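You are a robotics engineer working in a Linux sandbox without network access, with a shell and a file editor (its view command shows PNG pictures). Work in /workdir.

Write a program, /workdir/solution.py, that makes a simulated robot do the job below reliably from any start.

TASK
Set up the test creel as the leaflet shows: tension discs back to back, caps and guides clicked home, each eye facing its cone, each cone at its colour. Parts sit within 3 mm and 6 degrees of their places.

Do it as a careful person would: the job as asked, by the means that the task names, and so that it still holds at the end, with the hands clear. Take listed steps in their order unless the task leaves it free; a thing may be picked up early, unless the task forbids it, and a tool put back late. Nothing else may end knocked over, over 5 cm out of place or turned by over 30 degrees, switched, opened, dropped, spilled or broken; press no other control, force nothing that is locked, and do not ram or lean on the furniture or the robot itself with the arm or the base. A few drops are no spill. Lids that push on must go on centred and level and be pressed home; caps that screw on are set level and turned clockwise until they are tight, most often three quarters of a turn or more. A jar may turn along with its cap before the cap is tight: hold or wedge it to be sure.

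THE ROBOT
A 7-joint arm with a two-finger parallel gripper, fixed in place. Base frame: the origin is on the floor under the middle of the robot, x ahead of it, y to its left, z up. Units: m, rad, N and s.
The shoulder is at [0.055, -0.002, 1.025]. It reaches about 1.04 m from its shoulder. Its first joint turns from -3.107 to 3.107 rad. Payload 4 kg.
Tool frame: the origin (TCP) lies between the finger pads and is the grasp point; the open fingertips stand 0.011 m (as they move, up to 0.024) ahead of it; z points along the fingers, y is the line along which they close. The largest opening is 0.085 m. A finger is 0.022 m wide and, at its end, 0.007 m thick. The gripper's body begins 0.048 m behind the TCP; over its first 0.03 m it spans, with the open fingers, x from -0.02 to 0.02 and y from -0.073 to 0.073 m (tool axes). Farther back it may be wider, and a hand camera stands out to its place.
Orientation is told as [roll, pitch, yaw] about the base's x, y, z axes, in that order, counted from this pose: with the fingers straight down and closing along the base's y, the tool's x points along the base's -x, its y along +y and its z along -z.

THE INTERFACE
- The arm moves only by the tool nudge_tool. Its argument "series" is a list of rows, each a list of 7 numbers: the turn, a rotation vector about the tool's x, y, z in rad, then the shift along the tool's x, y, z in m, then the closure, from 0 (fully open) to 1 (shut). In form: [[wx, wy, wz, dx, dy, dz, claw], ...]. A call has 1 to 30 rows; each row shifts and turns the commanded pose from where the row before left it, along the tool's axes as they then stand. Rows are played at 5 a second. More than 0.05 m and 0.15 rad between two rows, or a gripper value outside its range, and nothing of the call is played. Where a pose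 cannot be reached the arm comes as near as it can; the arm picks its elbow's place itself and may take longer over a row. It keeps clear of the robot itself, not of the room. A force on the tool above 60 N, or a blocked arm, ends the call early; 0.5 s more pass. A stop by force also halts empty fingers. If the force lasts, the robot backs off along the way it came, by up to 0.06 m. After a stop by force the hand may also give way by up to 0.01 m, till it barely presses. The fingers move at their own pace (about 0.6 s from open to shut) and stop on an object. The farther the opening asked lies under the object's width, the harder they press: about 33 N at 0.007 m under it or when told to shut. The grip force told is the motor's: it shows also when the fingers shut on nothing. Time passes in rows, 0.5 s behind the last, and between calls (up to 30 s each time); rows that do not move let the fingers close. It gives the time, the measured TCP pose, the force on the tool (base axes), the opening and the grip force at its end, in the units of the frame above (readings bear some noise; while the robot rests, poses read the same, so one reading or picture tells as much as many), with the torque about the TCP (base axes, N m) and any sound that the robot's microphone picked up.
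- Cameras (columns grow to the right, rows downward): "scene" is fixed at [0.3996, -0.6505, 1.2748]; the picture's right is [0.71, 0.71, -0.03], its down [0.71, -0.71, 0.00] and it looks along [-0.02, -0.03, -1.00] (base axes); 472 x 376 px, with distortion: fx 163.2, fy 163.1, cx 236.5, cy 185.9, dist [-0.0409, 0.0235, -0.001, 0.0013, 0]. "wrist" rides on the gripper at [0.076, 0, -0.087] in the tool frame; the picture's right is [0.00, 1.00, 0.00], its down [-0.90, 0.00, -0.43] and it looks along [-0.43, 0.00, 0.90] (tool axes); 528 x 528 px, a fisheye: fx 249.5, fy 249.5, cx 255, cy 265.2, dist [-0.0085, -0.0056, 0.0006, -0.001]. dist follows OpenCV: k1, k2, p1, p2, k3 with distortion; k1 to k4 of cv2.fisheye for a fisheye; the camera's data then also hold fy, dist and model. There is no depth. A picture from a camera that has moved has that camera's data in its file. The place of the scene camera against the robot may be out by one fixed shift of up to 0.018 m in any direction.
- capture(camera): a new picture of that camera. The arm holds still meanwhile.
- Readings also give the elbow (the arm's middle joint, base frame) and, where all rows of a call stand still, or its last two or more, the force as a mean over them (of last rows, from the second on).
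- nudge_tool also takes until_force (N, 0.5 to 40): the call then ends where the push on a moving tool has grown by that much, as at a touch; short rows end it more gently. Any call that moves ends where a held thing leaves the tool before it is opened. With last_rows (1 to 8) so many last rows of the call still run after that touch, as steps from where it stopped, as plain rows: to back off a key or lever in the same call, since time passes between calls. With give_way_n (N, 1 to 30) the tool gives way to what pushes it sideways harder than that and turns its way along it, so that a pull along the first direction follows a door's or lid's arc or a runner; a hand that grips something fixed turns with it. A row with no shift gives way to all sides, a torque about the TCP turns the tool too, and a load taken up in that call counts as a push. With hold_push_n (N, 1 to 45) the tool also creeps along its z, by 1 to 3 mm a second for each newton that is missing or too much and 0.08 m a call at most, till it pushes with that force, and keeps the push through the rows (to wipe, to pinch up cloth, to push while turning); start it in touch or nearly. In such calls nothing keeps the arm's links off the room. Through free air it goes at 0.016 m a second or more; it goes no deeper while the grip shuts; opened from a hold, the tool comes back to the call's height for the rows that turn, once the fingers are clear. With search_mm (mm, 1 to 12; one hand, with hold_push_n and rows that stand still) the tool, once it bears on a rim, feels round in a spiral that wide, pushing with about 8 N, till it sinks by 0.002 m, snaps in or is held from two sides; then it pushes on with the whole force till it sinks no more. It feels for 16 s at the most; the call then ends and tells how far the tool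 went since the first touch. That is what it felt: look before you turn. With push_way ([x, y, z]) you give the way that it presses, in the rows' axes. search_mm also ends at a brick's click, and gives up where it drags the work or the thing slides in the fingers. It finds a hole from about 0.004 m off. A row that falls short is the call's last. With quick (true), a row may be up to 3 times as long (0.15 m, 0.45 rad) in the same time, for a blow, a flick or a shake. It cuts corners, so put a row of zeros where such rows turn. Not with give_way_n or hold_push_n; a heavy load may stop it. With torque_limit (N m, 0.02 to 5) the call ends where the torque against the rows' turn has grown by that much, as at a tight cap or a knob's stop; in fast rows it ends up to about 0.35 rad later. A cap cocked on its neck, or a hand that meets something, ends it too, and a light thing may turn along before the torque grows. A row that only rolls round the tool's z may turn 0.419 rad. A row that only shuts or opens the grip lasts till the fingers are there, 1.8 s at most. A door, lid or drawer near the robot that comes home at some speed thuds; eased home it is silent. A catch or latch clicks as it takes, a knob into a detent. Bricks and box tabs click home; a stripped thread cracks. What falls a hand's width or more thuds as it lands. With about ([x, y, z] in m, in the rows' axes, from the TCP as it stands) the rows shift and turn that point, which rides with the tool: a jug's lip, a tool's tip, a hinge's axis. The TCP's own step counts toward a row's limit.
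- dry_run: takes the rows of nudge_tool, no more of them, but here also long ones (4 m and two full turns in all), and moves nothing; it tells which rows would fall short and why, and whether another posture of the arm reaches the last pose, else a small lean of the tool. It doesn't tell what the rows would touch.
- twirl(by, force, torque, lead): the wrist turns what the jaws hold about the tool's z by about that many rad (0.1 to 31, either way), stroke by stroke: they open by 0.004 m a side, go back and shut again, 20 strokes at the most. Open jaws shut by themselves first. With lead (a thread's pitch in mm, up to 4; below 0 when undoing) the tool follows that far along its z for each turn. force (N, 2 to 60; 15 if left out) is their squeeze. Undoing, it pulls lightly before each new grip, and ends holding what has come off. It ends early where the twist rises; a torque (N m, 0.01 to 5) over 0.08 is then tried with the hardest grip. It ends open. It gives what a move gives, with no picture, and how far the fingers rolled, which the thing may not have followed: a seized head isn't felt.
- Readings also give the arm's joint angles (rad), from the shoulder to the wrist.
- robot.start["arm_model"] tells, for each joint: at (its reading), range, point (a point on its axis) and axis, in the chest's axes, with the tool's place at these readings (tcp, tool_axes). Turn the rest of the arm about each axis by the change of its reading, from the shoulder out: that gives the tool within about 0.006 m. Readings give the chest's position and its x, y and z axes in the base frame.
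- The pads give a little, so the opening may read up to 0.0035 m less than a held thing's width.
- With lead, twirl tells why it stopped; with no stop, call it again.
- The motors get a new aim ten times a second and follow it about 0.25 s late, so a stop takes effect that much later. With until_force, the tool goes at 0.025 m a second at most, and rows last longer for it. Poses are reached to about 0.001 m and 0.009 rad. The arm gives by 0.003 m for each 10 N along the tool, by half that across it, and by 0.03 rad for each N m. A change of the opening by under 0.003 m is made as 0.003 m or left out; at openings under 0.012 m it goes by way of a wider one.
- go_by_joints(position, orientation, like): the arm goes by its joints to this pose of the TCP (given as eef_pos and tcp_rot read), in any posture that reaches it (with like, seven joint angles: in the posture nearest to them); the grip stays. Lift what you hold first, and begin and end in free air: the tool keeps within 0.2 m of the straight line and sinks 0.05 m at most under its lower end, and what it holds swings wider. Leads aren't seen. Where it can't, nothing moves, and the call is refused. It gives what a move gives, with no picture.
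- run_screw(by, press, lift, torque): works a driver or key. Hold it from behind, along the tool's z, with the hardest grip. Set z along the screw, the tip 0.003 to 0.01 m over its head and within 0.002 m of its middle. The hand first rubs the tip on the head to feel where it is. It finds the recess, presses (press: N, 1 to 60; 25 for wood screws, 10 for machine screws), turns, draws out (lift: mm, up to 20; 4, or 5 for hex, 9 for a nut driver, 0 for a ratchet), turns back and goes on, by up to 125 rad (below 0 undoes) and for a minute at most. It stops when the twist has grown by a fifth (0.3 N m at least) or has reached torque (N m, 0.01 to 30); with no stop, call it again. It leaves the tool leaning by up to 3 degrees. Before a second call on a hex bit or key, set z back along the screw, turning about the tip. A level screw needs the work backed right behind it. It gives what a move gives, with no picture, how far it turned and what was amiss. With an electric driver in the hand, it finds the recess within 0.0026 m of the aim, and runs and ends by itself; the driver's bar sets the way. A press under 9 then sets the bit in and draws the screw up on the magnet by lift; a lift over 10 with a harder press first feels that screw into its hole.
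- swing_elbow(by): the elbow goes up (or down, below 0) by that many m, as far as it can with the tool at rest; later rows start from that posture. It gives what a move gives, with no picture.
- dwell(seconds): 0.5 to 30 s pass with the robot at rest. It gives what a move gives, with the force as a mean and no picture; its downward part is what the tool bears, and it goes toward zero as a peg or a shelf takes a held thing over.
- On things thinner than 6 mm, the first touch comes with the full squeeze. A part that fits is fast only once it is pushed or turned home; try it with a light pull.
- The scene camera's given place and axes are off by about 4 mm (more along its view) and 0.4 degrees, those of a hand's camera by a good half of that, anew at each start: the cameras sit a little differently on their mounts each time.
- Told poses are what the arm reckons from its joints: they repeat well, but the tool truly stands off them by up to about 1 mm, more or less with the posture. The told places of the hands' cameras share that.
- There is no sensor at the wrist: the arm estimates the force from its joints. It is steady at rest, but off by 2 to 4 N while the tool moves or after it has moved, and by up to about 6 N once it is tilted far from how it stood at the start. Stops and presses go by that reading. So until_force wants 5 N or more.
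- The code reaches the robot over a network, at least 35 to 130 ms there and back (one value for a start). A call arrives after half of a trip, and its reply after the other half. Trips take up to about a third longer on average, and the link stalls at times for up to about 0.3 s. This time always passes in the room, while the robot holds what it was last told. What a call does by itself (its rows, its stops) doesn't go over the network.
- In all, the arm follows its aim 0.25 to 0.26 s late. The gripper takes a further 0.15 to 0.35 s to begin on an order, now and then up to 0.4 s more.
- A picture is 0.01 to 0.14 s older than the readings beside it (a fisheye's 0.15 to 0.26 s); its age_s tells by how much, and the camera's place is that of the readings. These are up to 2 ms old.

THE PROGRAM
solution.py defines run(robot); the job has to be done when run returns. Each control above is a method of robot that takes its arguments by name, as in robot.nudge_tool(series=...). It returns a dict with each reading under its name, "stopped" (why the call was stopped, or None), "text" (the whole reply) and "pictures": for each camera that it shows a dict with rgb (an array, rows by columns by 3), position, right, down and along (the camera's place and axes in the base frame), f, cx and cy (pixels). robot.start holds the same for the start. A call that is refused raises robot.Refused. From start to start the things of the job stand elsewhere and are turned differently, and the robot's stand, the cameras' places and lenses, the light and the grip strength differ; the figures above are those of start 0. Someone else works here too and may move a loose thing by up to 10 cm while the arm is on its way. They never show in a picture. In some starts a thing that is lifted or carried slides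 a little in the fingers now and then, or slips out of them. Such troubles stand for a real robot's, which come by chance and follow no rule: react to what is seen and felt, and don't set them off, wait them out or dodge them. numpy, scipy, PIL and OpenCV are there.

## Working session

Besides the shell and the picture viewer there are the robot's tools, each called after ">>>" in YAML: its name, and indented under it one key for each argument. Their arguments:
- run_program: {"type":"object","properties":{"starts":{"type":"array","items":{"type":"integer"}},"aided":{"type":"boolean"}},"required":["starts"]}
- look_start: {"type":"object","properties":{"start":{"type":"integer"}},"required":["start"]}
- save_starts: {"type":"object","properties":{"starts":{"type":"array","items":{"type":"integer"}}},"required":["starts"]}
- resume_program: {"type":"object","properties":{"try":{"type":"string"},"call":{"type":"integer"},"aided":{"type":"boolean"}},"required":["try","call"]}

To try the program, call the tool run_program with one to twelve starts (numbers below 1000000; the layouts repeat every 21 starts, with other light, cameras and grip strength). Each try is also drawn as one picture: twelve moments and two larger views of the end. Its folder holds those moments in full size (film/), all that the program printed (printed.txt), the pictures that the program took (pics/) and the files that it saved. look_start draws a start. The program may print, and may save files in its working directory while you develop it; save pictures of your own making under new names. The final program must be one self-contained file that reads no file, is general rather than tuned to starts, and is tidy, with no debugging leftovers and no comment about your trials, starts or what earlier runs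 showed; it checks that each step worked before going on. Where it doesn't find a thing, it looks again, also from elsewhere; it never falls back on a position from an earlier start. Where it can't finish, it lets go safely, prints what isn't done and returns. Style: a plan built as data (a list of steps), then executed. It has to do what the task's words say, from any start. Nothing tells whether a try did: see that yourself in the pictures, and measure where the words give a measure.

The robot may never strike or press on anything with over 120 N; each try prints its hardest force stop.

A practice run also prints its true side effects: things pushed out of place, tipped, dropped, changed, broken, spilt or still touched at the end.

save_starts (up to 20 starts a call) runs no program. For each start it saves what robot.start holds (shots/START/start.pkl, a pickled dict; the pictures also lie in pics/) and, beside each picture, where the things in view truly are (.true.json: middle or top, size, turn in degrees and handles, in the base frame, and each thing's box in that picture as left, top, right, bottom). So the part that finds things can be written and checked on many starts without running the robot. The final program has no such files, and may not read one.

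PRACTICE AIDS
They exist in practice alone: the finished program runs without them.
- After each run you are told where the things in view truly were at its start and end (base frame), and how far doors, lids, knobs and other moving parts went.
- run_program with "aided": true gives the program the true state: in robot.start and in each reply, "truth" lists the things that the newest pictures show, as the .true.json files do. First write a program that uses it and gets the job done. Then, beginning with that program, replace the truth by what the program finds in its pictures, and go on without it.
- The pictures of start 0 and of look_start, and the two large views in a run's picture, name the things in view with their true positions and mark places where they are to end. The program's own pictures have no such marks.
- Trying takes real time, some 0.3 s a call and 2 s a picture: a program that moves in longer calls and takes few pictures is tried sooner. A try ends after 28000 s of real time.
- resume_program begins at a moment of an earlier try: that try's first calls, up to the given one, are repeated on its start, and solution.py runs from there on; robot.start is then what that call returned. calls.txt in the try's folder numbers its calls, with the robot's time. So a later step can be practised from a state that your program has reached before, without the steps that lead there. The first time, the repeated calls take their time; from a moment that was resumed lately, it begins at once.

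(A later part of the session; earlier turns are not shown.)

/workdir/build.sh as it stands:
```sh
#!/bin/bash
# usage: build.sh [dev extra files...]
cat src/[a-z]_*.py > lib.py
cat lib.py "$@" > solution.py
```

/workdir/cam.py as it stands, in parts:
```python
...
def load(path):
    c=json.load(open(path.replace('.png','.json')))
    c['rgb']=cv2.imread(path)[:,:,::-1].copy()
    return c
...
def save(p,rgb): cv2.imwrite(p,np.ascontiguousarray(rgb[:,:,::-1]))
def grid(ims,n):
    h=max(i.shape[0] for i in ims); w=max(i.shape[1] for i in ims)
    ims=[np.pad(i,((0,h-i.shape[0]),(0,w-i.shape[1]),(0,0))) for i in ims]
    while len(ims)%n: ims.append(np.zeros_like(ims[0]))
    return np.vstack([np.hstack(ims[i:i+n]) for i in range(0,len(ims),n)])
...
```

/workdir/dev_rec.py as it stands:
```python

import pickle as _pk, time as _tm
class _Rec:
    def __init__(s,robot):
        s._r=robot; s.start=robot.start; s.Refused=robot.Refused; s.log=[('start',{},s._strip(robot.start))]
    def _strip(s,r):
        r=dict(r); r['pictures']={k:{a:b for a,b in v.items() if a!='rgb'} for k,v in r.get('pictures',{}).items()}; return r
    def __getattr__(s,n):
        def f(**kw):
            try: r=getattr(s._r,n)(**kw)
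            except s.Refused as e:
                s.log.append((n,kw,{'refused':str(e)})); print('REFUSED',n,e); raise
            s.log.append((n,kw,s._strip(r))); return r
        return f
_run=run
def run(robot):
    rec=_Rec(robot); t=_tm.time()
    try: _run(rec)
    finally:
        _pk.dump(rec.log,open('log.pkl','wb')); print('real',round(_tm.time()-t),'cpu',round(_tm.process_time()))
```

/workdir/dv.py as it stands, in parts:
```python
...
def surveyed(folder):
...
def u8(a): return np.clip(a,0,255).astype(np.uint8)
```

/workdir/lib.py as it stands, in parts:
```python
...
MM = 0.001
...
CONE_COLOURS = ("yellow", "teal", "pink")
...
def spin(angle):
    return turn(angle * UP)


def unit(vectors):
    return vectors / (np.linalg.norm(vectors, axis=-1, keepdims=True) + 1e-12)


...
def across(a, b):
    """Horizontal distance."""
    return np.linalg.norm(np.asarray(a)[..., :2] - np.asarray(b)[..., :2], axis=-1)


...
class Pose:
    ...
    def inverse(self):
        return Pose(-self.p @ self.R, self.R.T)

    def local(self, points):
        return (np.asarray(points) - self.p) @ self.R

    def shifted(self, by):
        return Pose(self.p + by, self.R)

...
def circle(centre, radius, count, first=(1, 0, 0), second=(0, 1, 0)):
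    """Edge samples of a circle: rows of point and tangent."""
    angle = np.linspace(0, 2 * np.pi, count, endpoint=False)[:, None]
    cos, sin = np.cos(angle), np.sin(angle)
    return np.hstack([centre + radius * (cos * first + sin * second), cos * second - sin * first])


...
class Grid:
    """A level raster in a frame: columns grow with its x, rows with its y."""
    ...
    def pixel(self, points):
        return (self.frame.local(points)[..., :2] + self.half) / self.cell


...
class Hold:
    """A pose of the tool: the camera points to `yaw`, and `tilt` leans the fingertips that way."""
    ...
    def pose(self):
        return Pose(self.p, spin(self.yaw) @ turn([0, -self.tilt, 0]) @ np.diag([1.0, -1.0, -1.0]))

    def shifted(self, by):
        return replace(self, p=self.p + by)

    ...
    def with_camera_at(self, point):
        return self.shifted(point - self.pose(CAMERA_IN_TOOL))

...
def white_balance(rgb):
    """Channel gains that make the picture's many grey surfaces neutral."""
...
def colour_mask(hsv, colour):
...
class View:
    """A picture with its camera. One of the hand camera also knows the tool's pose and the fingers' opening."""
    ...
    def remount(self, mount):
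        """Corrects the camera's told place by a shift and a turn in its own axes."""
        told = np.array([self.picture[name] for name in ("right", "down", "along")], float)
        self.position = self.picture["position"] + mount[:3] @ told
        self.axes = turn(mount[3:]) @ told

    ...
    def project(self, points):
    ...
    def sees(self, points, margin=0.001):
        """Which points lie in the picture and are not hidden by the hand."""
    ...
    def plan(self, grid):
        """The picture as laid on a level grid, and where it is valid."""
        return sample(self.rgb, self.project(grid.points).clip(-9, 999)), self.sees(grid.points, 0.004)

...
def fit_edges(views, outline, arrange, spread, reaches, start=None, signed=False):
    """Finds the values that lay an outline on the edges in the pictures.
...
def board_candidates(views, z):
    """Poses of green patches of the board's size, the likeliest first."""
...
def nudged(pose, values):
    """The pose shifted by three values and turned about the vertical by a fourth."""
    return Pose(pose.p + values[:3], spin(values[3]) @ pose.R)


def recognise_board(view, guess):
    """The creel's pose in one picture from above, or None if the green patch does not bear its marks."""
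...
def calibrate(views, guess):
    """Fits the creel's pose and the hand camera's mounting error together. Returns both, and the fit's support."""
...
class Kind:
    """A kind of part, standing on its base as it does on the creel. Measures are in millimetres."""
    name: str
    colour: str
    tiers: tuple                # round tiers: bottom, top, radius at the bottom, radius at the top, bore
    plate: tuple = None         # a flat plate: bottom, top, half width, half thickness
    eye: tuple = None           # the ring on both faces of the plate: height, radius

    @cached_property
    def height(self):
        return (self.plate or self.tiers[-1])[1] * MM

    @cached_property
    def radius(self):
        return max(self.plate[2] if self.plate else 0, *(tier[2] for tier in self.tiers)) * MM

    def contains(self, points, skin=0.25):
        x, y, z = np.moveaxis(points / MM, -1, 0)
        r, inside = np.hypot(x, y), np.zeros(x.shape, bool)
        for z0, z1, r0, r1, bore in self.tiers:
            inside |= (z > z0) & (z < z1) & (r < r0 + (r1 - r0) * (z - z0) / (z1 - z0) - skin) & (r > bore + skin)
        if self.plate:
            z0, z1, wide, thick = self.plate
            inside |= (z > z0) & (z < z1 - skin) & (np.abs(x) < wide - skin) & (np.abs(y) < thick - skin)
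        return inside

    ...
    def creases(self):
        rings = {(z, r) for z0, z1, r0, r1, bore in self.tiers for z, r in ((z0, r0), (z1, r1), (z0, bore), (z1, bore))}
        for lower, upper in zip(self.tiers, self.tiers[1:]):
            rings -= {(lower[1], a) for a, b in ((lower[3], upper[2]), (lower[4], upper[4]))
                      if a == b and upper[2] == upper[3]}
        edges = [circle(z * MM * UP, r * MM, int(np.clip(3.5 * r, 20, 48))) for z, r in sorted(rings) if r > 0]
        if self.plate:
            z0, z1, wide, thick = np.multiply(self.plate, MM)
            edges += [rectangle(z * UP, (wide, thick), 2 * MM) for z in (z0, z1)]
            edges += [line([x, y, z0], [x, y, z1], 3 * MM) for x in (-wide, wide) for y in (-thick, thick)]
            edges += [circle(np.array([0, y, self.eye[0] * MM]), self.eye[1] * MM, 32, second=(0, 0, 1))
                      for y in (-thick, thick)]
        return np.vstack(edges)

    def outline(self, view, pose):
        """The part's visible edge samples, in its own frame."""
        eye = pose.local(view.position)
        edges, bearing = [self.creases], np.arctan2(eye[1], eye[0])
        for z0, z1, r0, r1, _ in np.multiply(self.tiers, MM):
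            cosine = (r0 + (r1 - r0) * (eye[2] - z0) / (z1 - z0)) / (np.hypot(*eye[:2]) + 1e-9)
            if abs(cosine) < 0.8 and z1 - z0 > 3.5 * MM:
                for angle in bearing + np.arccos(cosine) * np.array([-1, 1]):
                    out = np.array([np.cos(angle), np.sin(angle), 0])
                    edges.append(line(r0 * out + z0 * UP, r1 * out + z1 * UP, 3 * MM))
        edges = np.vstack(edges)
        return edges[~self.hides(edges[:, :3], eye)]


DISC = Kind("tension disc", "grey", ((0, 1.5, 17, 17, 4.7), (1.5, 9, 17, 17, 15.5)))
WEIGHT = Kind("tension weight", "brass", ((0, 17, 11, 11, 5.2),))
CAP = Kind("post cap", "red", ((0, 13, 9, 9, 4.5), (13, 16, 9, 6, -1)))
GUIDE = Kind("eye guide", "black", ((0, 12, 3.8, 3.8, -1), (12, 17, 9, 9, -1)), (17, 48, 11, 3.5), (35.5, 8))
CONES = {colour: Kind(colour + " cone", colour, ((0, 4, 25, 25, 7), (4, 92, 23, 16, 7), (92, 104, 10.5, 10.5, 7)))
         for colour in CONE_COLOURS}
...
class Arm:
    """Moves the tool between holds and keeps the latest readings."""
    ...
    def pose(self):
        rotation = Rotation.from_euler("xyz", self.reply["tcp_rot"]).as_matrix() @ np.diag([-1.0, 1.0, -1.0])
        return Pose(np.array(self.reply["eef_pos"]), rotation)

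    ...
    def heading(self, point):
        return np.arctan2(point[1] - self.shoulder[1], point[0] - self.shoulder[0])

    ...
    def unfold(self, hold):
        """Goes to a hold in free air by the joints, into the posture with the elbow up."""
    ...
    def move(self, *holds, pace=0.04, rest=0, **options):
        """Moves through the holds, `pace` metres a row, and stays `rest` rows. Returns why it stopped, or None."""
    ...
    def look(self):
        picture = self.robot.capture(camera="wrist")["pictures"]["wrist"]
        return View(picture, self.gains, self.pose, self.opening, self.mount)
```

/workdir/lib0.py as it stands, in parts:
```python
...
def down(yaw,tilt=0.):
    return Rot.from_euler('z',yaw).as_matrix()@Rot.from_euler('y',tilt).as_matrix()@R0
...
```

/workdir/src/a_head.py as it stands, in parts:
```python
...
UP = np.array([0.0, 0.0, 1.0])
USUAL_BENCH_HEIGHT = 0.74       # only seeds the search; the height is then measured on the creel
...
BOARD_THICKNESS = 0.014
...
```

```bash
cd /workdir && cat >> dv.py <<'E'
def draw(v,kind,pose,half=60,z=4,col=(0,255,0),text=None,dots=True):
    c=v.project(pose(kind.height/2*UP)); 
    M=np.array([[z,0,z*(half-c[0])],[0,z,z*(half-c[1])]],float)
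    im=cv2.warpAffine(u8(v.rgb),M,(int(2*half*z),int(2*half*z)),flags=cv2.INTER_CUBIC)
    e=kind.outline(v,pose); P=pose(e[:,:3]); P=P[v.sees(P)]
    if dots:
      for q in v.project(P)@M[:,:2].T+M[:,2]: cv2.circle(im,(int(round(q[0])),int(round(q[1]))),1 if z>2.5 else 0,col,-1)
    if text: cv2.putText(im,text,(2,12),0,.4,(255,0,255),1)
    return im
E
cat > d7.py <<'E'
from dv import *
st=pickle.load(open('shots/0/start.pkl','rb'))
p=st['pictures']['wrist']
def cpose(p): return Pose(np.array(p['position']),np.array([p['right'],p['down'],p['along']]).T)
T0=Pose(np.array(st['eef_pos']),Rotation.from_euler('xyz',st['tcp_rot']).as_matrix()@np.diag([-1.,1,-1]))
CT=cpose(p).inverse()@T0
g=white_balance(p['rgb'])
f=sorted(glob.glob('runs/007_start0/pics/*_wrist.png'),key=lambda f:int(os.path.basename(f).split('_')[0]))[1:]
W=[.034,.034,.022,.018]*2+[.022,.022,.034,.021]
V=[]
for i,x in enumerate(f):
    p=cam.load(x); w=W[i//6]+[.014,0,0,0,0,.01][i%6]
    V.append(View(p,g,cpose(p)@CT,w))
B=Pose(np.array([.47806,-.47716,.754]),spin(np.pi/4))
if os.path.exists('m0.pkl'): m,bp,bR=pickle.load(open('m0.pkl','rb')); B=Pose(bp,bR)
else:
    vs=[V[3],V[5]]
    for r in('004','005','006'):
      for x in sorted(glob.glob(f'runs/{r}_start0/pics/*_wrist.png'))[1:]:
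        p=cam.load(x); v=View(p,g,cpose(p)@CT,.085)
        if across(v.position,B.p)<.2 and v.position[2]<1.1: vs.append(v)
    print(len(vs)); B,m,s=calibrate(vs[:14],B); print(B.p,m,s); pickle.dump((m,B.p,B.R),open('m0.pkl','wb'))
for v in V: v.remount(m)
FL=np.diag([1.,-1,-1])
J=[(DISC,(.649,-.127),1),(DISC,(.6,-.23),0),(WEIGHT,(.44,-.236),0),(CAP,(.143,-.496),0),(DISC,(.579,-.137),1),(DISC,(.75,-.273),0),(WEIGHT,(.485,-.19),0),(CAP,(.109,-.665),0),(GUIDE,(.252,-.463),0),(GUIDE,(.223,-.516),0),(CONES['pink'],(.287,-.615),0),(CONES['teal'],(.333,-.769),0)]
if __name__=='__main__':
  ims=[]
  for k,(kind,xy,fl) in enumerate(J):
    P=Pose(np.array([*xy,.74+(.009 if fl else .01 if kind is GUIDE else 0)]),FL if fl else spin(np.radians(-118)))
    v=V[6*k]
    x,s=fit_edges([v],kind.outline,lambda a:nudged(P,a),(.002,.002,.0001,.02),(4,2,1.5))
    P=nudged(P,x); 
    out=[]
    H=V[6*k+1].tool.inverse()@P
    for j in (1,2,3):
        u=V[6*k+j]
        y,s2=fit_edges([u],kind.outline,lambda a:u.tool@H.shifted(a),(.002,.002,.002),(4,2,1.5))
        out+=[(y*1e3).round(1),round(s2,2)]
    print(kind.name,(x*1e3).round(1),round(s,2),*out)
    if k in(0,1,2,3,8,10):
        h=75 if k==10 else 40
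        ims+=[draw(v,kind,P,h,160/h),draw(u,kind,u.tool@H.shifted(y),h,160/h)]
  cam.save('v/a.png',cam.grid(ims,4))
E
python3 d7.py
```

```text
35
[ 0.47878981 -0.47812411  0.75538106] [ 0.00176273 -0.00243329  0.00011588  0.0183466  -0.00179157  0.00039227] 0.7432216905901117
tension disc [ 1.7  0.1 -0.   0.1] 0.74 [-1.   0.6  1.3] 0.62 [-1.1  0.5  1.3] 0.71 [-0.8  0.7  1. ] 0.75
tension disc [ 1.3 -0.6 -0.1 -0.1] 0.68 [-0.9 -0.5  1.4] 0.75 [-0.9 -0.5  1.6] 0.73 [-1.1 -0.5  1.7] 0.79
tension weight [ 1.6  0.1 -0.   0. ] 0.76 [-0.8  0.3  1.3] 0.68 [ 0.1 -0.  -0.6] 0.81 [-0.9  0.5  1.2] 0.72
post cap [ 0.7 -1.1 -0.  -0. ] 0.9 [ 0.4 -0.3 -0.4] 0.89 [ 0.4 -0.3 -0.3] 0.87 [-1.1 -0.4  1.9] 0.87
tension disc [ 0.7 -0.4 -0.  -0.2] 0.65 [-2.4 -0.7  4.9] 0.61 [-1.1 -0.7  2.4] 0.62 [-2.1 -0.7  4. ] 0.67
tension disc [ 1.1 -0.  -0.   0.1] 0.64 [-0.9 -0.1  1.4] 0.78 [-0.5 -0.1  1. ] 0.74 [-0.8 -0.1  1.3] 0.79
tension weight [ 2.4  0.2 -0.   0.1] 0.76 [-0.8  1.   1.4] 0.76 [ 0.2  0.8 -0.3] 0.77 [0.  1.  0.6] 0.72
post cap [ 0.6 -0.8 -0.   0. ] 0.88 [ 0.  -0.7  0.7] 0.89 [ 0.  -0.6  0.5] 0.76 [-0.9 -0.7  1.9] 0.87
eye guide [ 1.2 -0.5 -0.  -7.3] 0.77 [-1.2 -1.7  2.2] 0.74 [-2.2 -1.6  3.1] 0.62 [-1.9 -1.5  3. ] 0.75
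eye guide [ 2.   0.6 -0.   4.4] 0.81 [-1.6 -1.3  2.5] 0.75 [-2.  -1.3  3. ] 0.77 [-1.4 -1.3  2.2] 0.82
pink cone [ 0.9 -0.7 -0.1  0. ] 0.81 [-1.4 -1.4  1.6] 0.55 [-1.4 -1.5  1.6] 0.55 [ 0.6 -0.7 -1.2] 0.56
teal cone [ 0.4 -0.2 -0.1  0.3] 0.79 [-2.1 -0.3  2.6] 0.44 [-1.8 -0.2  2.2] 0.42 [-1.8 -0.1  2.1] 0.45
```

View /workdir/v/a.png

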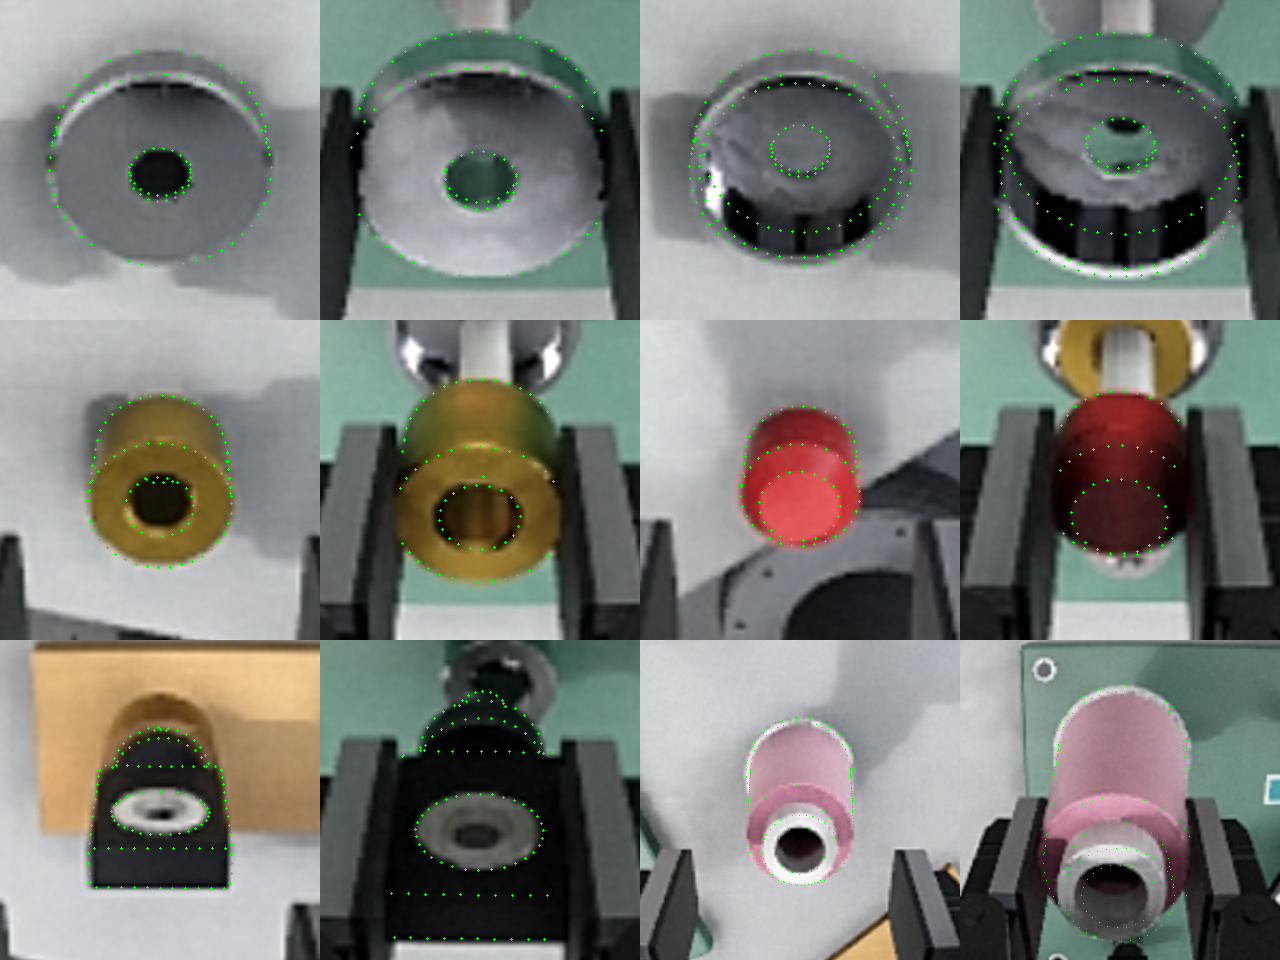

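```bash
cd /workdir && python3 - <<'E'
s=open('src/e_parts.py').read()
s=s.replace("round tiers: bottom, top, radius at the bottom, radius at the top, bore","round tiers: height, radius and bore, each at the bottom and at the top")
s=s.replace("""        for z0, z1, r0, r1, bore in self.tiers:
            inside |= (z > z0) & (z < z1) & (r < r0 + (r1 - r0) * (z - z0) / (z1 - z0) - skin) & (r > bore + skin)
""","""        for z0, z1, r0, r1, b0, b1 in self.tiers:
            up = (z - z0) / (z1 - z0)
            inside |= (up > 0) & (up < 1) & (r < r0 + up * (r1 - r0) - skin) & (r > b0 + up * (b1 - b0) + skin)
""")
s=s.replace("""        rings = {(z, r) for z0, z1, r0, r1, bore in self.tiers for z, r in ((z0, r0), (z1, r1), (z0, bore), (z1, bore))}
        for lower, upper in zip(self.tiers, self.tiers[1:]):
            rings -= {(lower[1], a) for a, b in ((lower[3], upper[2]), (lower[4], upper[4]))
                      if a == b and upper[2] == upper[3]}
""","""        rings = {(tier[i % 2], tier[i]) for tier in self.tiers for i in range(2, 6)}
""")
s=s.replace("for z0, z1, r0, r1, _ in np","for z0, z1, r0, r1, _, _ in np")
i=s.index("DISC = Kind")
s=s[:i]+'''DISC = Kind("tension disc", "grey", ((0, 1.5, 13, 13, 4.7, 4.7), (0, 9, 17, 17, 12, 15.5)))
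WEIGHT = Kind("tension weight", "brass", ((0, 17, 11, 11, 5.2, 5.2),))
CAP = Kind("post cap", "red", ((0, 13, 9, 9, 4.5, 0), (13, 16, 9, 6, 0, 0)))
GUIDE = Kind("eye guide", "black", ((0, 12, 3.8, 3.8, 0, 0), (12, 17, 9, 9, 0, 0)), (17, 48, 11, 3.5), (35.5, 8))
CONE_TIERS = ((0, 4, 25, 25, 7, 7), (4, 92, 23, 16, 7, 7), (92, 104, 10.5, 10.5, 7, 7))
CONES = {colour: Kind(colour + " cone", colour, CONE_TIERS) for colour in CONE_COLOURS}


'''
open('src/e_parts.py','w').write(s)
E
cat > src/f_find.py <<'E'
# ---------------------------------------------------------------------------------------------------- finding things

class Overhead:
    """A picture of the hand camera, redrawn as if it looked straight down."""

    def __init__(self, view, bench):
        self.view, self.eye = view, view.position
        self.range = self.eye[2] - bench.p[2]
        self.grid = Grid(Pose(self.eye - self.range * UP, bench.R), (0.33, 0.33), 1.5 * MM)
        self.rgb, self.valid = view.plan(self.grid)
        self.rgb = self.rgb.clip(0)
        self.hsv = cv2.cvtColor(self.rgb, cv2.COLOR_RGB2HSV)
        grey = cv2.GaussianBlur(np.log(self.rgb.mean(2) + 40), (0, 0), 0.6)
        self.slope = (cv2.Sobel(grey, -1, 1, 0) + 1j * cv2.Sobel(grey, -1, 0, 1)) / 8

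    def scale(self, z):
        """How much larger than life things on this level are drawn."""
        return self.range / (self.eye[2] - z)

    def onto(self, grid, image):
        """Lays an image that belongs to this picture on a grid of any level."""
        scale = self.scale(grid.frame.p[2])
        corner = self.grid.pixel(self.eye + scale * (grid.points[0, 0] - self.eye))
        matrix = np.c_[np.eye(2) * scale * grid.cell / self.grid.cell, corner]
        return cv2.warpAffine(np.float32(image * self.valid), matrix, grid.points.shape[1::-1],
                              flags=cv2.INTER_LINEAR | cv2.WARP_INVERSE_MAP)

    def rings(self, radius):
        """How well the edges round each place form a circle of this radius."""
        reach = int(radius / self.grid.cell) + 3
        place = np.arange(-reach, reach + 1) + 1j * np.arange(-reach, reach + 1)[:, None]
        band = np.exp(-0.5 * ((np.abs(place) - radius / self.grid.cell) / 0.6) ** 2)
        kernel = band / band.sum() * np.exp(2j * np.angle(place))
        edges = np.tanh(np.abs(self.slope) / 0.04) * np.exp(2j * np.angle(self.slope))
        return cv2.filter2D(edges.real, -1, kernel.real) + cv2.filter2D(edges.imag, -1, kernel.imag)

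    def hints(self, kind, z):
        return self.rings(kind.radius * self.scale(z)) if kind is DISC else colour_mask(self.hsv, kind.colour)


def agreement(overheads, kind, grid):
    """For each cell of the grid, how far the pictures agree that a part of this kind is there."""
    votes = sum(top.onto(grid, top.hints(kind, grid.frame.p[2])) for top in overheads)
    return votes / np.maximum(sum(top.onto(grid, 1) for top in overheads), 2.5)


def relief(top, neighbours):
    """Points on the edges in one picture, placed in space by matching it with pictures from the same height."""
    size = top.valid.shape[::-1]
    nearness = np.arange(0.2, 3.0, 0.015)
    way = np.mean([np.exp(2j * np.angle(complex(*top.grid.frame.local(o.eye)[:2]))) for o in neighbours]) ** 0.5
    strength = np.abs((top.slope * np.conj(way)).real)
    chosen = (strength > 0.025) & (strength > 0.8 * ndimage.maximum_filter(strength, 3))
    chosen &= ndimage.binary_erosion(top.valid, iterations=3)
    costs = np.zeros((len(nearness), chosen.sum()), np.float32)
    for other in neighbours:
        base = top.grid.frame.local(other.eye)[:2] / top.grid.cell
        image = np.where(other.valid[..., None], other.rgb, np.float32(-99))
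        for cost, scale in zip(costs, nearness):
            moved = cv2.warpAffine(image, np.c_[np.eye(2), base * scale], size, borderValue=(-99,) * 3)
            difference = cv2.transform(cv2.absdiff(moved, top.rgb), np.full((1, 3), 1 / 3))
            cost += cv2.blur(np.minimum(difference, 40), (7, 7))[chosen] / len(neighbours)
    best, least = costs.argmin(0), costs.min(0)
    rival = np.where(np.abs(np.arange(len(nearness))[:, None] - best) > 6, costs, np.inf).min(0)
    sure = least < 0.65 * rival
    return top.eye + (top.grid.points[chosen][sure] - top.eye) / nearness[best[sure], None]


E
cat src/[a-z]_*.py > lib.py; cat > t2.py <<'E'
from dv import *
import sys
B,vs=surveyed(sys.argv[1])
bench=B.shifted(-.014*UP)
t=time.time()
O=[Overhead(v,bench) for v in vs[5:20]]; print(time.time()-t)
G=lambda h:Grid(bench.shifted(h*UP),(.6,.36),.002)
g=G(0)
mos=np.dstack([sum(o.onto(g,o.rgb[...,c]) for o in O) for c in range(3)])/np.maximum(sum(o.onto(g,1) for o in O),.1)[...,None]
t=time.time()
d=agreement(O,DISC,G(.009))
c=np.dstack([agreement(O,CAP,G(.008)),agreement(O,WEIGHT,G(.01)),agreement(O,GUIDE,G(.04))])
k=np.dstack([agreement(O,CONES[x],G(.03)) for x in('pink','yellow','teal')]); print(time.time()-t,d.max())
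t=time.time()
P=[relief(O[i],[O[j] for j in(i-1,i+1) if 0<=j<len(O)]) for i in range(len(O))]; print(time.time()-t)
from scipy.spatial import cKDTree
P=[p[p[:,2]>.755] for p in P]
T=[cKDTree(p) for p in P]; A=np.vstack(P)
n=sum(t.query(A,distance_upper_bound=.006)[0]<1 for t in T)
def hm(A):
    im=u8(mos*.4).copy()
    A=A[np.argsort(A[:,2])]
    col=cv2.applyColorMap(u8((A[:,2:]-.74)/.2*255),cv2.COLORMAP_JET)[:,0,::-1]
    for q,cc in zip(g.pixel(A).round().astype(int),col): cv2.circle(im,tuple(map(int,q)),1,tuple(map(int,cc)),-1)
    return im
cam.save('v/a.png',cam.grid([u8(mos),u8(np.dstack([d]*3)*400),u8(c*255),u8(k*255),hm(A[n>=2]),hm(A[n>=3])],2))
E
python3 t2.py runs/008_start1
```

```text
3.004450559616089
0.6944625377655029 0.7499991
12.592120170593262
```

View /workdir/v/a.png

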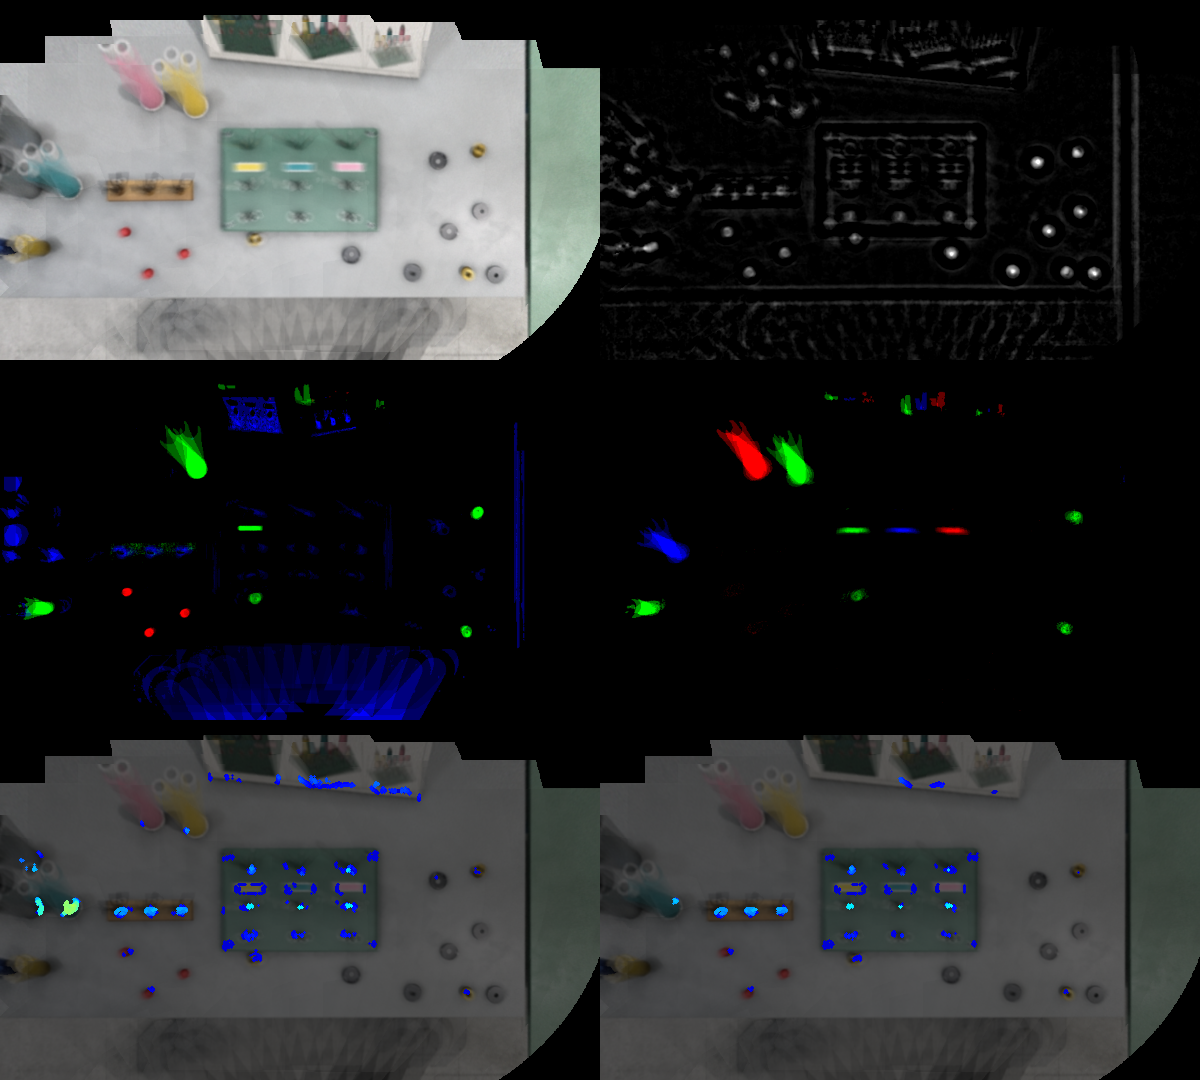

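```bash
cd /workdir && python3 - <<'E'
s=open('src/f_find.py').read()
i=s.index("def relief")
s=s[:i]+'''def relief(top, other):
    """Points on the edges in one picture, placed in space by matching it with another from the same height."""
    base = top.grid.frame.local(other.eye)[:2] / top.grid.cell
    strength = np.abs((top.slope * np.conj(complex(*unit(base)))).real)
    chosen = (strength > 0.025) & (strength > 0.8 * ndimage.maximum_filter(strength, 3))
    chosen = np.nonzero(chosen & ndimage.binary_erosion(top.valid, iterations=3))
    first, second = (np.uint8(each.rgb.clip(0, 255) * each.valid[..., None]) for each in (top, other))
    scales, costs = np.arange(0.2, 3.0, 0.7 / np.linalg.norm(base)), []
    for scale in scales:
        moved = cv2.warpAffine(second, np.c_[np.eye(2), base * scale], first.shape[1::-1])
        difference = cv2.cvtColor(cv2.absdiff(moved, first), cv2.COLOR_RGB2GRAY).clip(0, 40)
        costs.append(cv2.boxFilter(difference, cv2.CV_32F, (7, 7))[chosen])
    best, least = np.argmin(costs, 0), np.min(costs, 0)
    rival = np.where(np.abs(np.arange(len(scales))[:, None] - best) > 6, costs, np.inf).min(0)
    sure = (least < 0.65 * rival) & (least < 14)
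    return top.eye + (top.grid.points[chosen][sure] - top.eye) / scales[best[sure], None]


'''
s=s.replace("(0.33, 0.33), 1.5 * MM)","[1.25 * self.range] * 2, self.range / 200)")
open('src/f_find.py','w').write(s)
s=open('t2.py').read()
s=s.replace("P=[relief(O[i],[O[j] for j in(i-1,i+1) if 0<=j<len(O)]) for i in range(len(O))]","P=[relief(a,b) for a,b in zip(O,O[1:]) if abs(a.range-b.range)<.005]").replace("vs[5:20]","vs[5:]").replace("(.6,.36),.002","(.66,.42),.0022")
open('t2.py','w').write(s)
E
cat > dev_survey.py <<'E'
def run(robot):
    arm=Arm(robot)
    sp=robot.start['pictures']
    views=[View(sp['scene'],white_balance(sp['scene']['rgb'])),View(sp['wrist'],arm.gains,arm.pose,arm.opening)]
    z=USUAL_BENCH_HEIGHT+BOARD_THICKNESS
    g=board_candidates(views,z)[0]
    h=arm.heading(g.p)
    arm.unfold(Hold(g.p,h).with_camera_at(g.p+0.33*UP-0.03*spin(h)[:,0])); arm.move(rest=1)
    vs=[arm.look()]
    b=recognise_board(vs[0],board_candidates(vs,z)[0])
    for y,tw,t in ((0.06,0,0.5),(0.02,-2,0),(0.02,2,0)):
        arm.move(Hold(b([0,y,0.13]),h+tw,t),rest=2); vs.append(arm.look())
    B,arm.mount,su=calibrate(vs,b)
    print(B.p.round(4),np.degrees(B.yaw).round(2),(arm.mount*1e3).round(1),round(su,2))
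    d=across(B.p,arm.shoulder)
    for aa,r,z,tw,t in ((np.linspace(.65,-.8,13),min(d-.04,.58),.29,np.pi/2,0),(np.linspace(-.75,.75,13),d+.04,.40,0,.45)):
      for i,a in enumerate(aa):
        c=arm.shoulder+spin(h+a)[:,0]*(r+.018*(-1)**i); c[2]=B.p[2]+z
        H=Hold(c,h+a+tw,t).with_camera_at(c)
        s=arm.move(H,rest=2); arm.look()
        if s or np.linalg.norm(H.p-arm.pose.p)>.003: print(s,H.p-arm.pose.p)
E
./build.sh dev_survey.py dev_rec.py; python3 t2.py runs/008_start1
```

```text
4.1855385303497314
1.099668025970459 0.75499105
2.939847469329834
```

>>> run_program:
  starts: [0,8,9]

```text
start 0: the program ran to its end; ended at 81 s after 62 calls; force stops 0; side effects: none; picture: runs/009_start0/film.png
truly, at the start (base frame, m): tension disc middle [0.649, -0.127, 0.744], turned -124.0 degrees; tension disc middle [0.75, -0.273, 0.744], turned -154.0 degrees; tension weight middle [0.44, -0.236, 0.748], turned -168.0 degrees; pink sample cone middle [0.287, -0.615, 0.792], turned -34.0 degrees; tension disc middle [0.579, -0.137, 0.744], turned -124.0 degrees; tension disc middle [0.6, -0.23, 0.744], turned 33.0 degrees; tension weight middle [0.648, -0.058, 0.748], turned -58.0 degrees; teal sample cone middle [0.333, -0.769, 0.792], turned 169.0 degrees; tension disc middle [0.528, -0.279, 0.744], turned -165.0 degrees; tension disc middle [0.391, -0.309, 0.744], turned -19.0 degrees; tension weight middle [0.485, -0.19, 0.748], turned -97.0 degrees; yellow sample cone middle [0.394, -0.697, 0.792], turned 135.0 degrees; post cap middle [0.143, -0.496, 0.748], turned -50.0 degrees; eye guide middle [0.252, -0.463, 0.774], turned -118.0 degrees; post cap middle [0.109, -0.665, 0.748], turned -179.0 degrees; eye guide middle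 [0.223, -0.516, 0.774], turned -118.0 degrees
truly, at the end (base frame, m): tension disc middle [0.649, -0.127, 0.744], turned -124.0 degrees; tension disc middle [0.75, -0.273, 0.744], turned -154.0 degrees; tension weight middle [0.44, -0.236, 0.748], turned -168.0 degrees; pink sample cone middle [0.287, -0.615, 0.792], turned -34.0 degrees; tension disc middle [0.579, -0.137, 0.744], turned -124.0 degrees; tension disc middle [0.6, -0.23, 0.744], turned 33.0 degrees; tension weight middle [0.648, -0.058, 0.748], turned -58.0 degrees; teal sample cone middle [0.333, -0.769, 0.792], turned 169.0 degrees; tension disc middle [0.528, -0.279, 0.744], turned -165.0 degrees; tension disc middle [0.391, -0.309, 0.744], turned -19.0 degrees; tension weight middle [0.485, -0.19, 0.748], turned -97.0 degrees; yellow sample cone middle [0.394, -0.697, 0.792], turned 135.0 degrees; post cap middle [0.143, -0.496, 0.748], turned -50.0 degrees; eye guide middle [0.252, -0.463, 0.774], turned -118.0 degrees; post cap middle [0.109, -0.665, 0.748], turned -179.0 degrees; eye guide middle [0.223, -0.516, 0.774], turned -118.0 degrees
[ 0.4782 -0.4774  0.7537] 45.16 [ 1.3  0.5  1.3  5.2 -3.1  1.8] 0.99
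real 70 cpu 4

start 8: the program ran to its end; ended at 81 s after 62 calls; force stops 0; side effects: none; picture: runs/009_start8/film.png
truly, at the start (base frame, m): tension disc middle [0.677, -0.038, 0.744], turned -135.0 degrees; tension disc middle [0.705, -0.202, 0.744], turned -117.0 degrees; tension weight middle [0.59, 0.015, 0.748], turned -86.0 degrees; pink sample cone middle [0.389, -0.755, 0.792], turned -115.0 degrees; tension disc middle [0.739, -0.145, 0.744], turned -121.0 degrees; tension disc middle [0.615, -0.105, 0.744], turned 89.0 degrees; tension weight middle [0.879, -0.301, 0.748], turned -34.0 degrees; teal sample cone middle [0.14, -0.68, 0.792], turned 40.0 degrees; tension disc middle [0.558, -0.164, 0.744], turned -167.0 degrees; tension disc middle [0.605, -0.273, 0.744], turned -147.0 degrees; tension weight middle [0.669, -0.361, 0.748], turned -93.0 degrees; yellow sample cone middle [0.364, -0.655, 0.792], turned -58.0 degrees; post cap middle [0.23, -0.433, 0.748], turned 75.0 degrees; eye guide middle [0.296, -0.545, 0.774], turned -137.0 degrees; post cap middle [0.122, -0.561, 0.748], turned 91.0 degrees; eye guide middle [0.252, -0.586, 0.774], turned -137.0 degrees
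truly, at the end (base frame, m): tension disc middle [0.677, -0.038, 0.744], turned -135.0 degrees; tension disc middle [0.705, -0.202, 0.744], turned -117.0 degrees; tension weight middle [0.59, 0.015, 0.748], turned -86.0 degrees; pink sample cone middle [0.389, -0.755, 0.792], turned -115.0 degrees; tension disc middle [0.739, -0.145, 0.744], turned -121.0 degrees; tension disc middle [0.615, -0.105, 0.744], turned 89.0 degrees; tension weight middle [0.879, -0.301, 0.748], turned -34.0 degrees; teal sample cone middle [0.14, -0.68, 0.792], turned 40.0 degrees; tension disc middle [0.558, -0.164, 0.744], turned -167.0 degrees; tension disc middle [0.605, -0.273, 0.744], turned -147.0 degrees; tension weight middle [0.669, -0.361, 0.748], turned -93.0 degrees; yellow sample cone middle [0.364, -0.655, 0.792], turned -58.0 degrees; post cap middle [0.23, -0.433, 0.748], turned 75.0 degrees; eye guide middle [0.296, -0.545, 0.774], turned -137.0 degrees; post cap middle [0.122, -0.561, 0.748], turned 91.0 degrees; eye guide middle [0.252, -0.586, 0.774], turned -137.0 degrees
[ 0.4774 -0.4054  0.7545] 44.93 [ 2.4  2.5 -1.9 -0.9  7.5  1.9] 0.97
real 78 cpu 3

start 9: the program ran to its end; ended at 78 s after 62 calls; force stops 0; side effects: none; picture: runs/009_start9/film.png
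truly, at the start (base frame, m): tension disc middle [0.398, -0.133, 0.744], turned -136.0 degrees; tension disc middle [0.623, -0.293, 0.744], turned 84.0 degrees; tension weight middle [0.665, -0.231, 0.748], turned -99.0 degrees; pink sample cone middle [0.325, -0.755, 0.792], turned 8.0 degrees; tension disc middle [0.349, -0.184, 0.744], turned -136.0 degrees; tension disc middle [0.5, -0.236, 0.744], turned -164.0 degrees; tension weight middle [0.485, -0.054, 0.748], turned 14.0 degrees; teal sample cone middle [0.196, -0.813, 0.792], turned 82.0 degrees; tension disc middle [0.482, -0.156, 0.744], turned -109.0 degrees; tension disc middle [0.508, -0.324, 0.744], turned -140.0 degrees; tension weight middle [0.571, -0.25, 0.748], turned 72.0 degrees; yellow sample cone middle [0.283, -0.658, 0.792], turned -45.0 degrees; post cap middle [0.133, -0.464, 0.748], turned -172.0 degrees; eye guide middle [0.211, -0.586, 0.774], turned -128.0 degrees; post cap middle [0.095, -0.512, 0.748], turned -141.0 degrees; eye guide middle [0.174, -0.634, 0.774], turned -128.0 degrees
truly, at the end (base frame, m): tension disc middle [0.398, -0.133, 0.744], turned -136.0 degrees; tension disc middle [0.623, -0.293, 0.744], turned 84.0 degrees; tension weight middle [0.665, -0.231, 0.748], turned -99.0 degrees; pink sample cone middle [0.325, -0.755, 0.792], turned 8.0 degrees; tension disc middle [0.349, -0.184, 0.744], turned -136.0 degrees; tension disc middle [0.5, -0.236, 0.744], turned -164.0 degrees; tension weight middle [0.485, -0.054, 0.748], turned 14.0 degrees; teal sample cone middle [0.196, -0.813, 0.792], turned 82.0 degrees; tension disc middle [0.482, -0.156, 0.744], turned -109.0 degrees; tension disc middle [0.508, -0.324, 0.744], turned -140.0 degrees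; tension weight middle [0.571, -0.25, 0.748], turned 72.0 degrees; yellow sample cone middle [0.283, -0.658, 0.792], turned -45.0 degrees; post cap middle [0.133, -0.464, 0.748], turned -172.0 degrees; eye guide middle [0.211, -0.586, 0.774], turned -128.0 degrees; post cap middle [0.095, -0.512, 0.748], turned -141.0 degrees; eye guide middle [0.174, -0.634, 0.774], turned -128.0 degrees
[ 0.3713 -0.4412  0.7551] 45.2 [ 0.1  1.1  0.9  2.9 -2.6  2.8] 0.94
real 70 cpu 4
```

```bash
cd /workdir && sed -i "s#^cam.save('v/a.png'.*#cam.save('v/s%s.png'%sys.argv[1].split('start')[1],cam.grid([u8(mos),hm(A[n>=2]),hm(A[n>=3])],3))#" t2.py && for s in 0 8 9; do python3 t2.py runs/009_start$s | tr '\n' ' '; done; python3 -c "
import cv2,numpy as np
cv2.imwrite('v/a.png',np.vstack([cv2.imread(f'v/s{s}.png') for s in (0,8,9)]))"
```

```text
8.759325742721558 1.7769346237182617 0.74094814 5.575473308563232 7.914893388748169 1.7768900394439697 0.7983954 4.73378324508667 7.430026292800903 1.4854848384857178 0.81494564 4.207046031951904 
```

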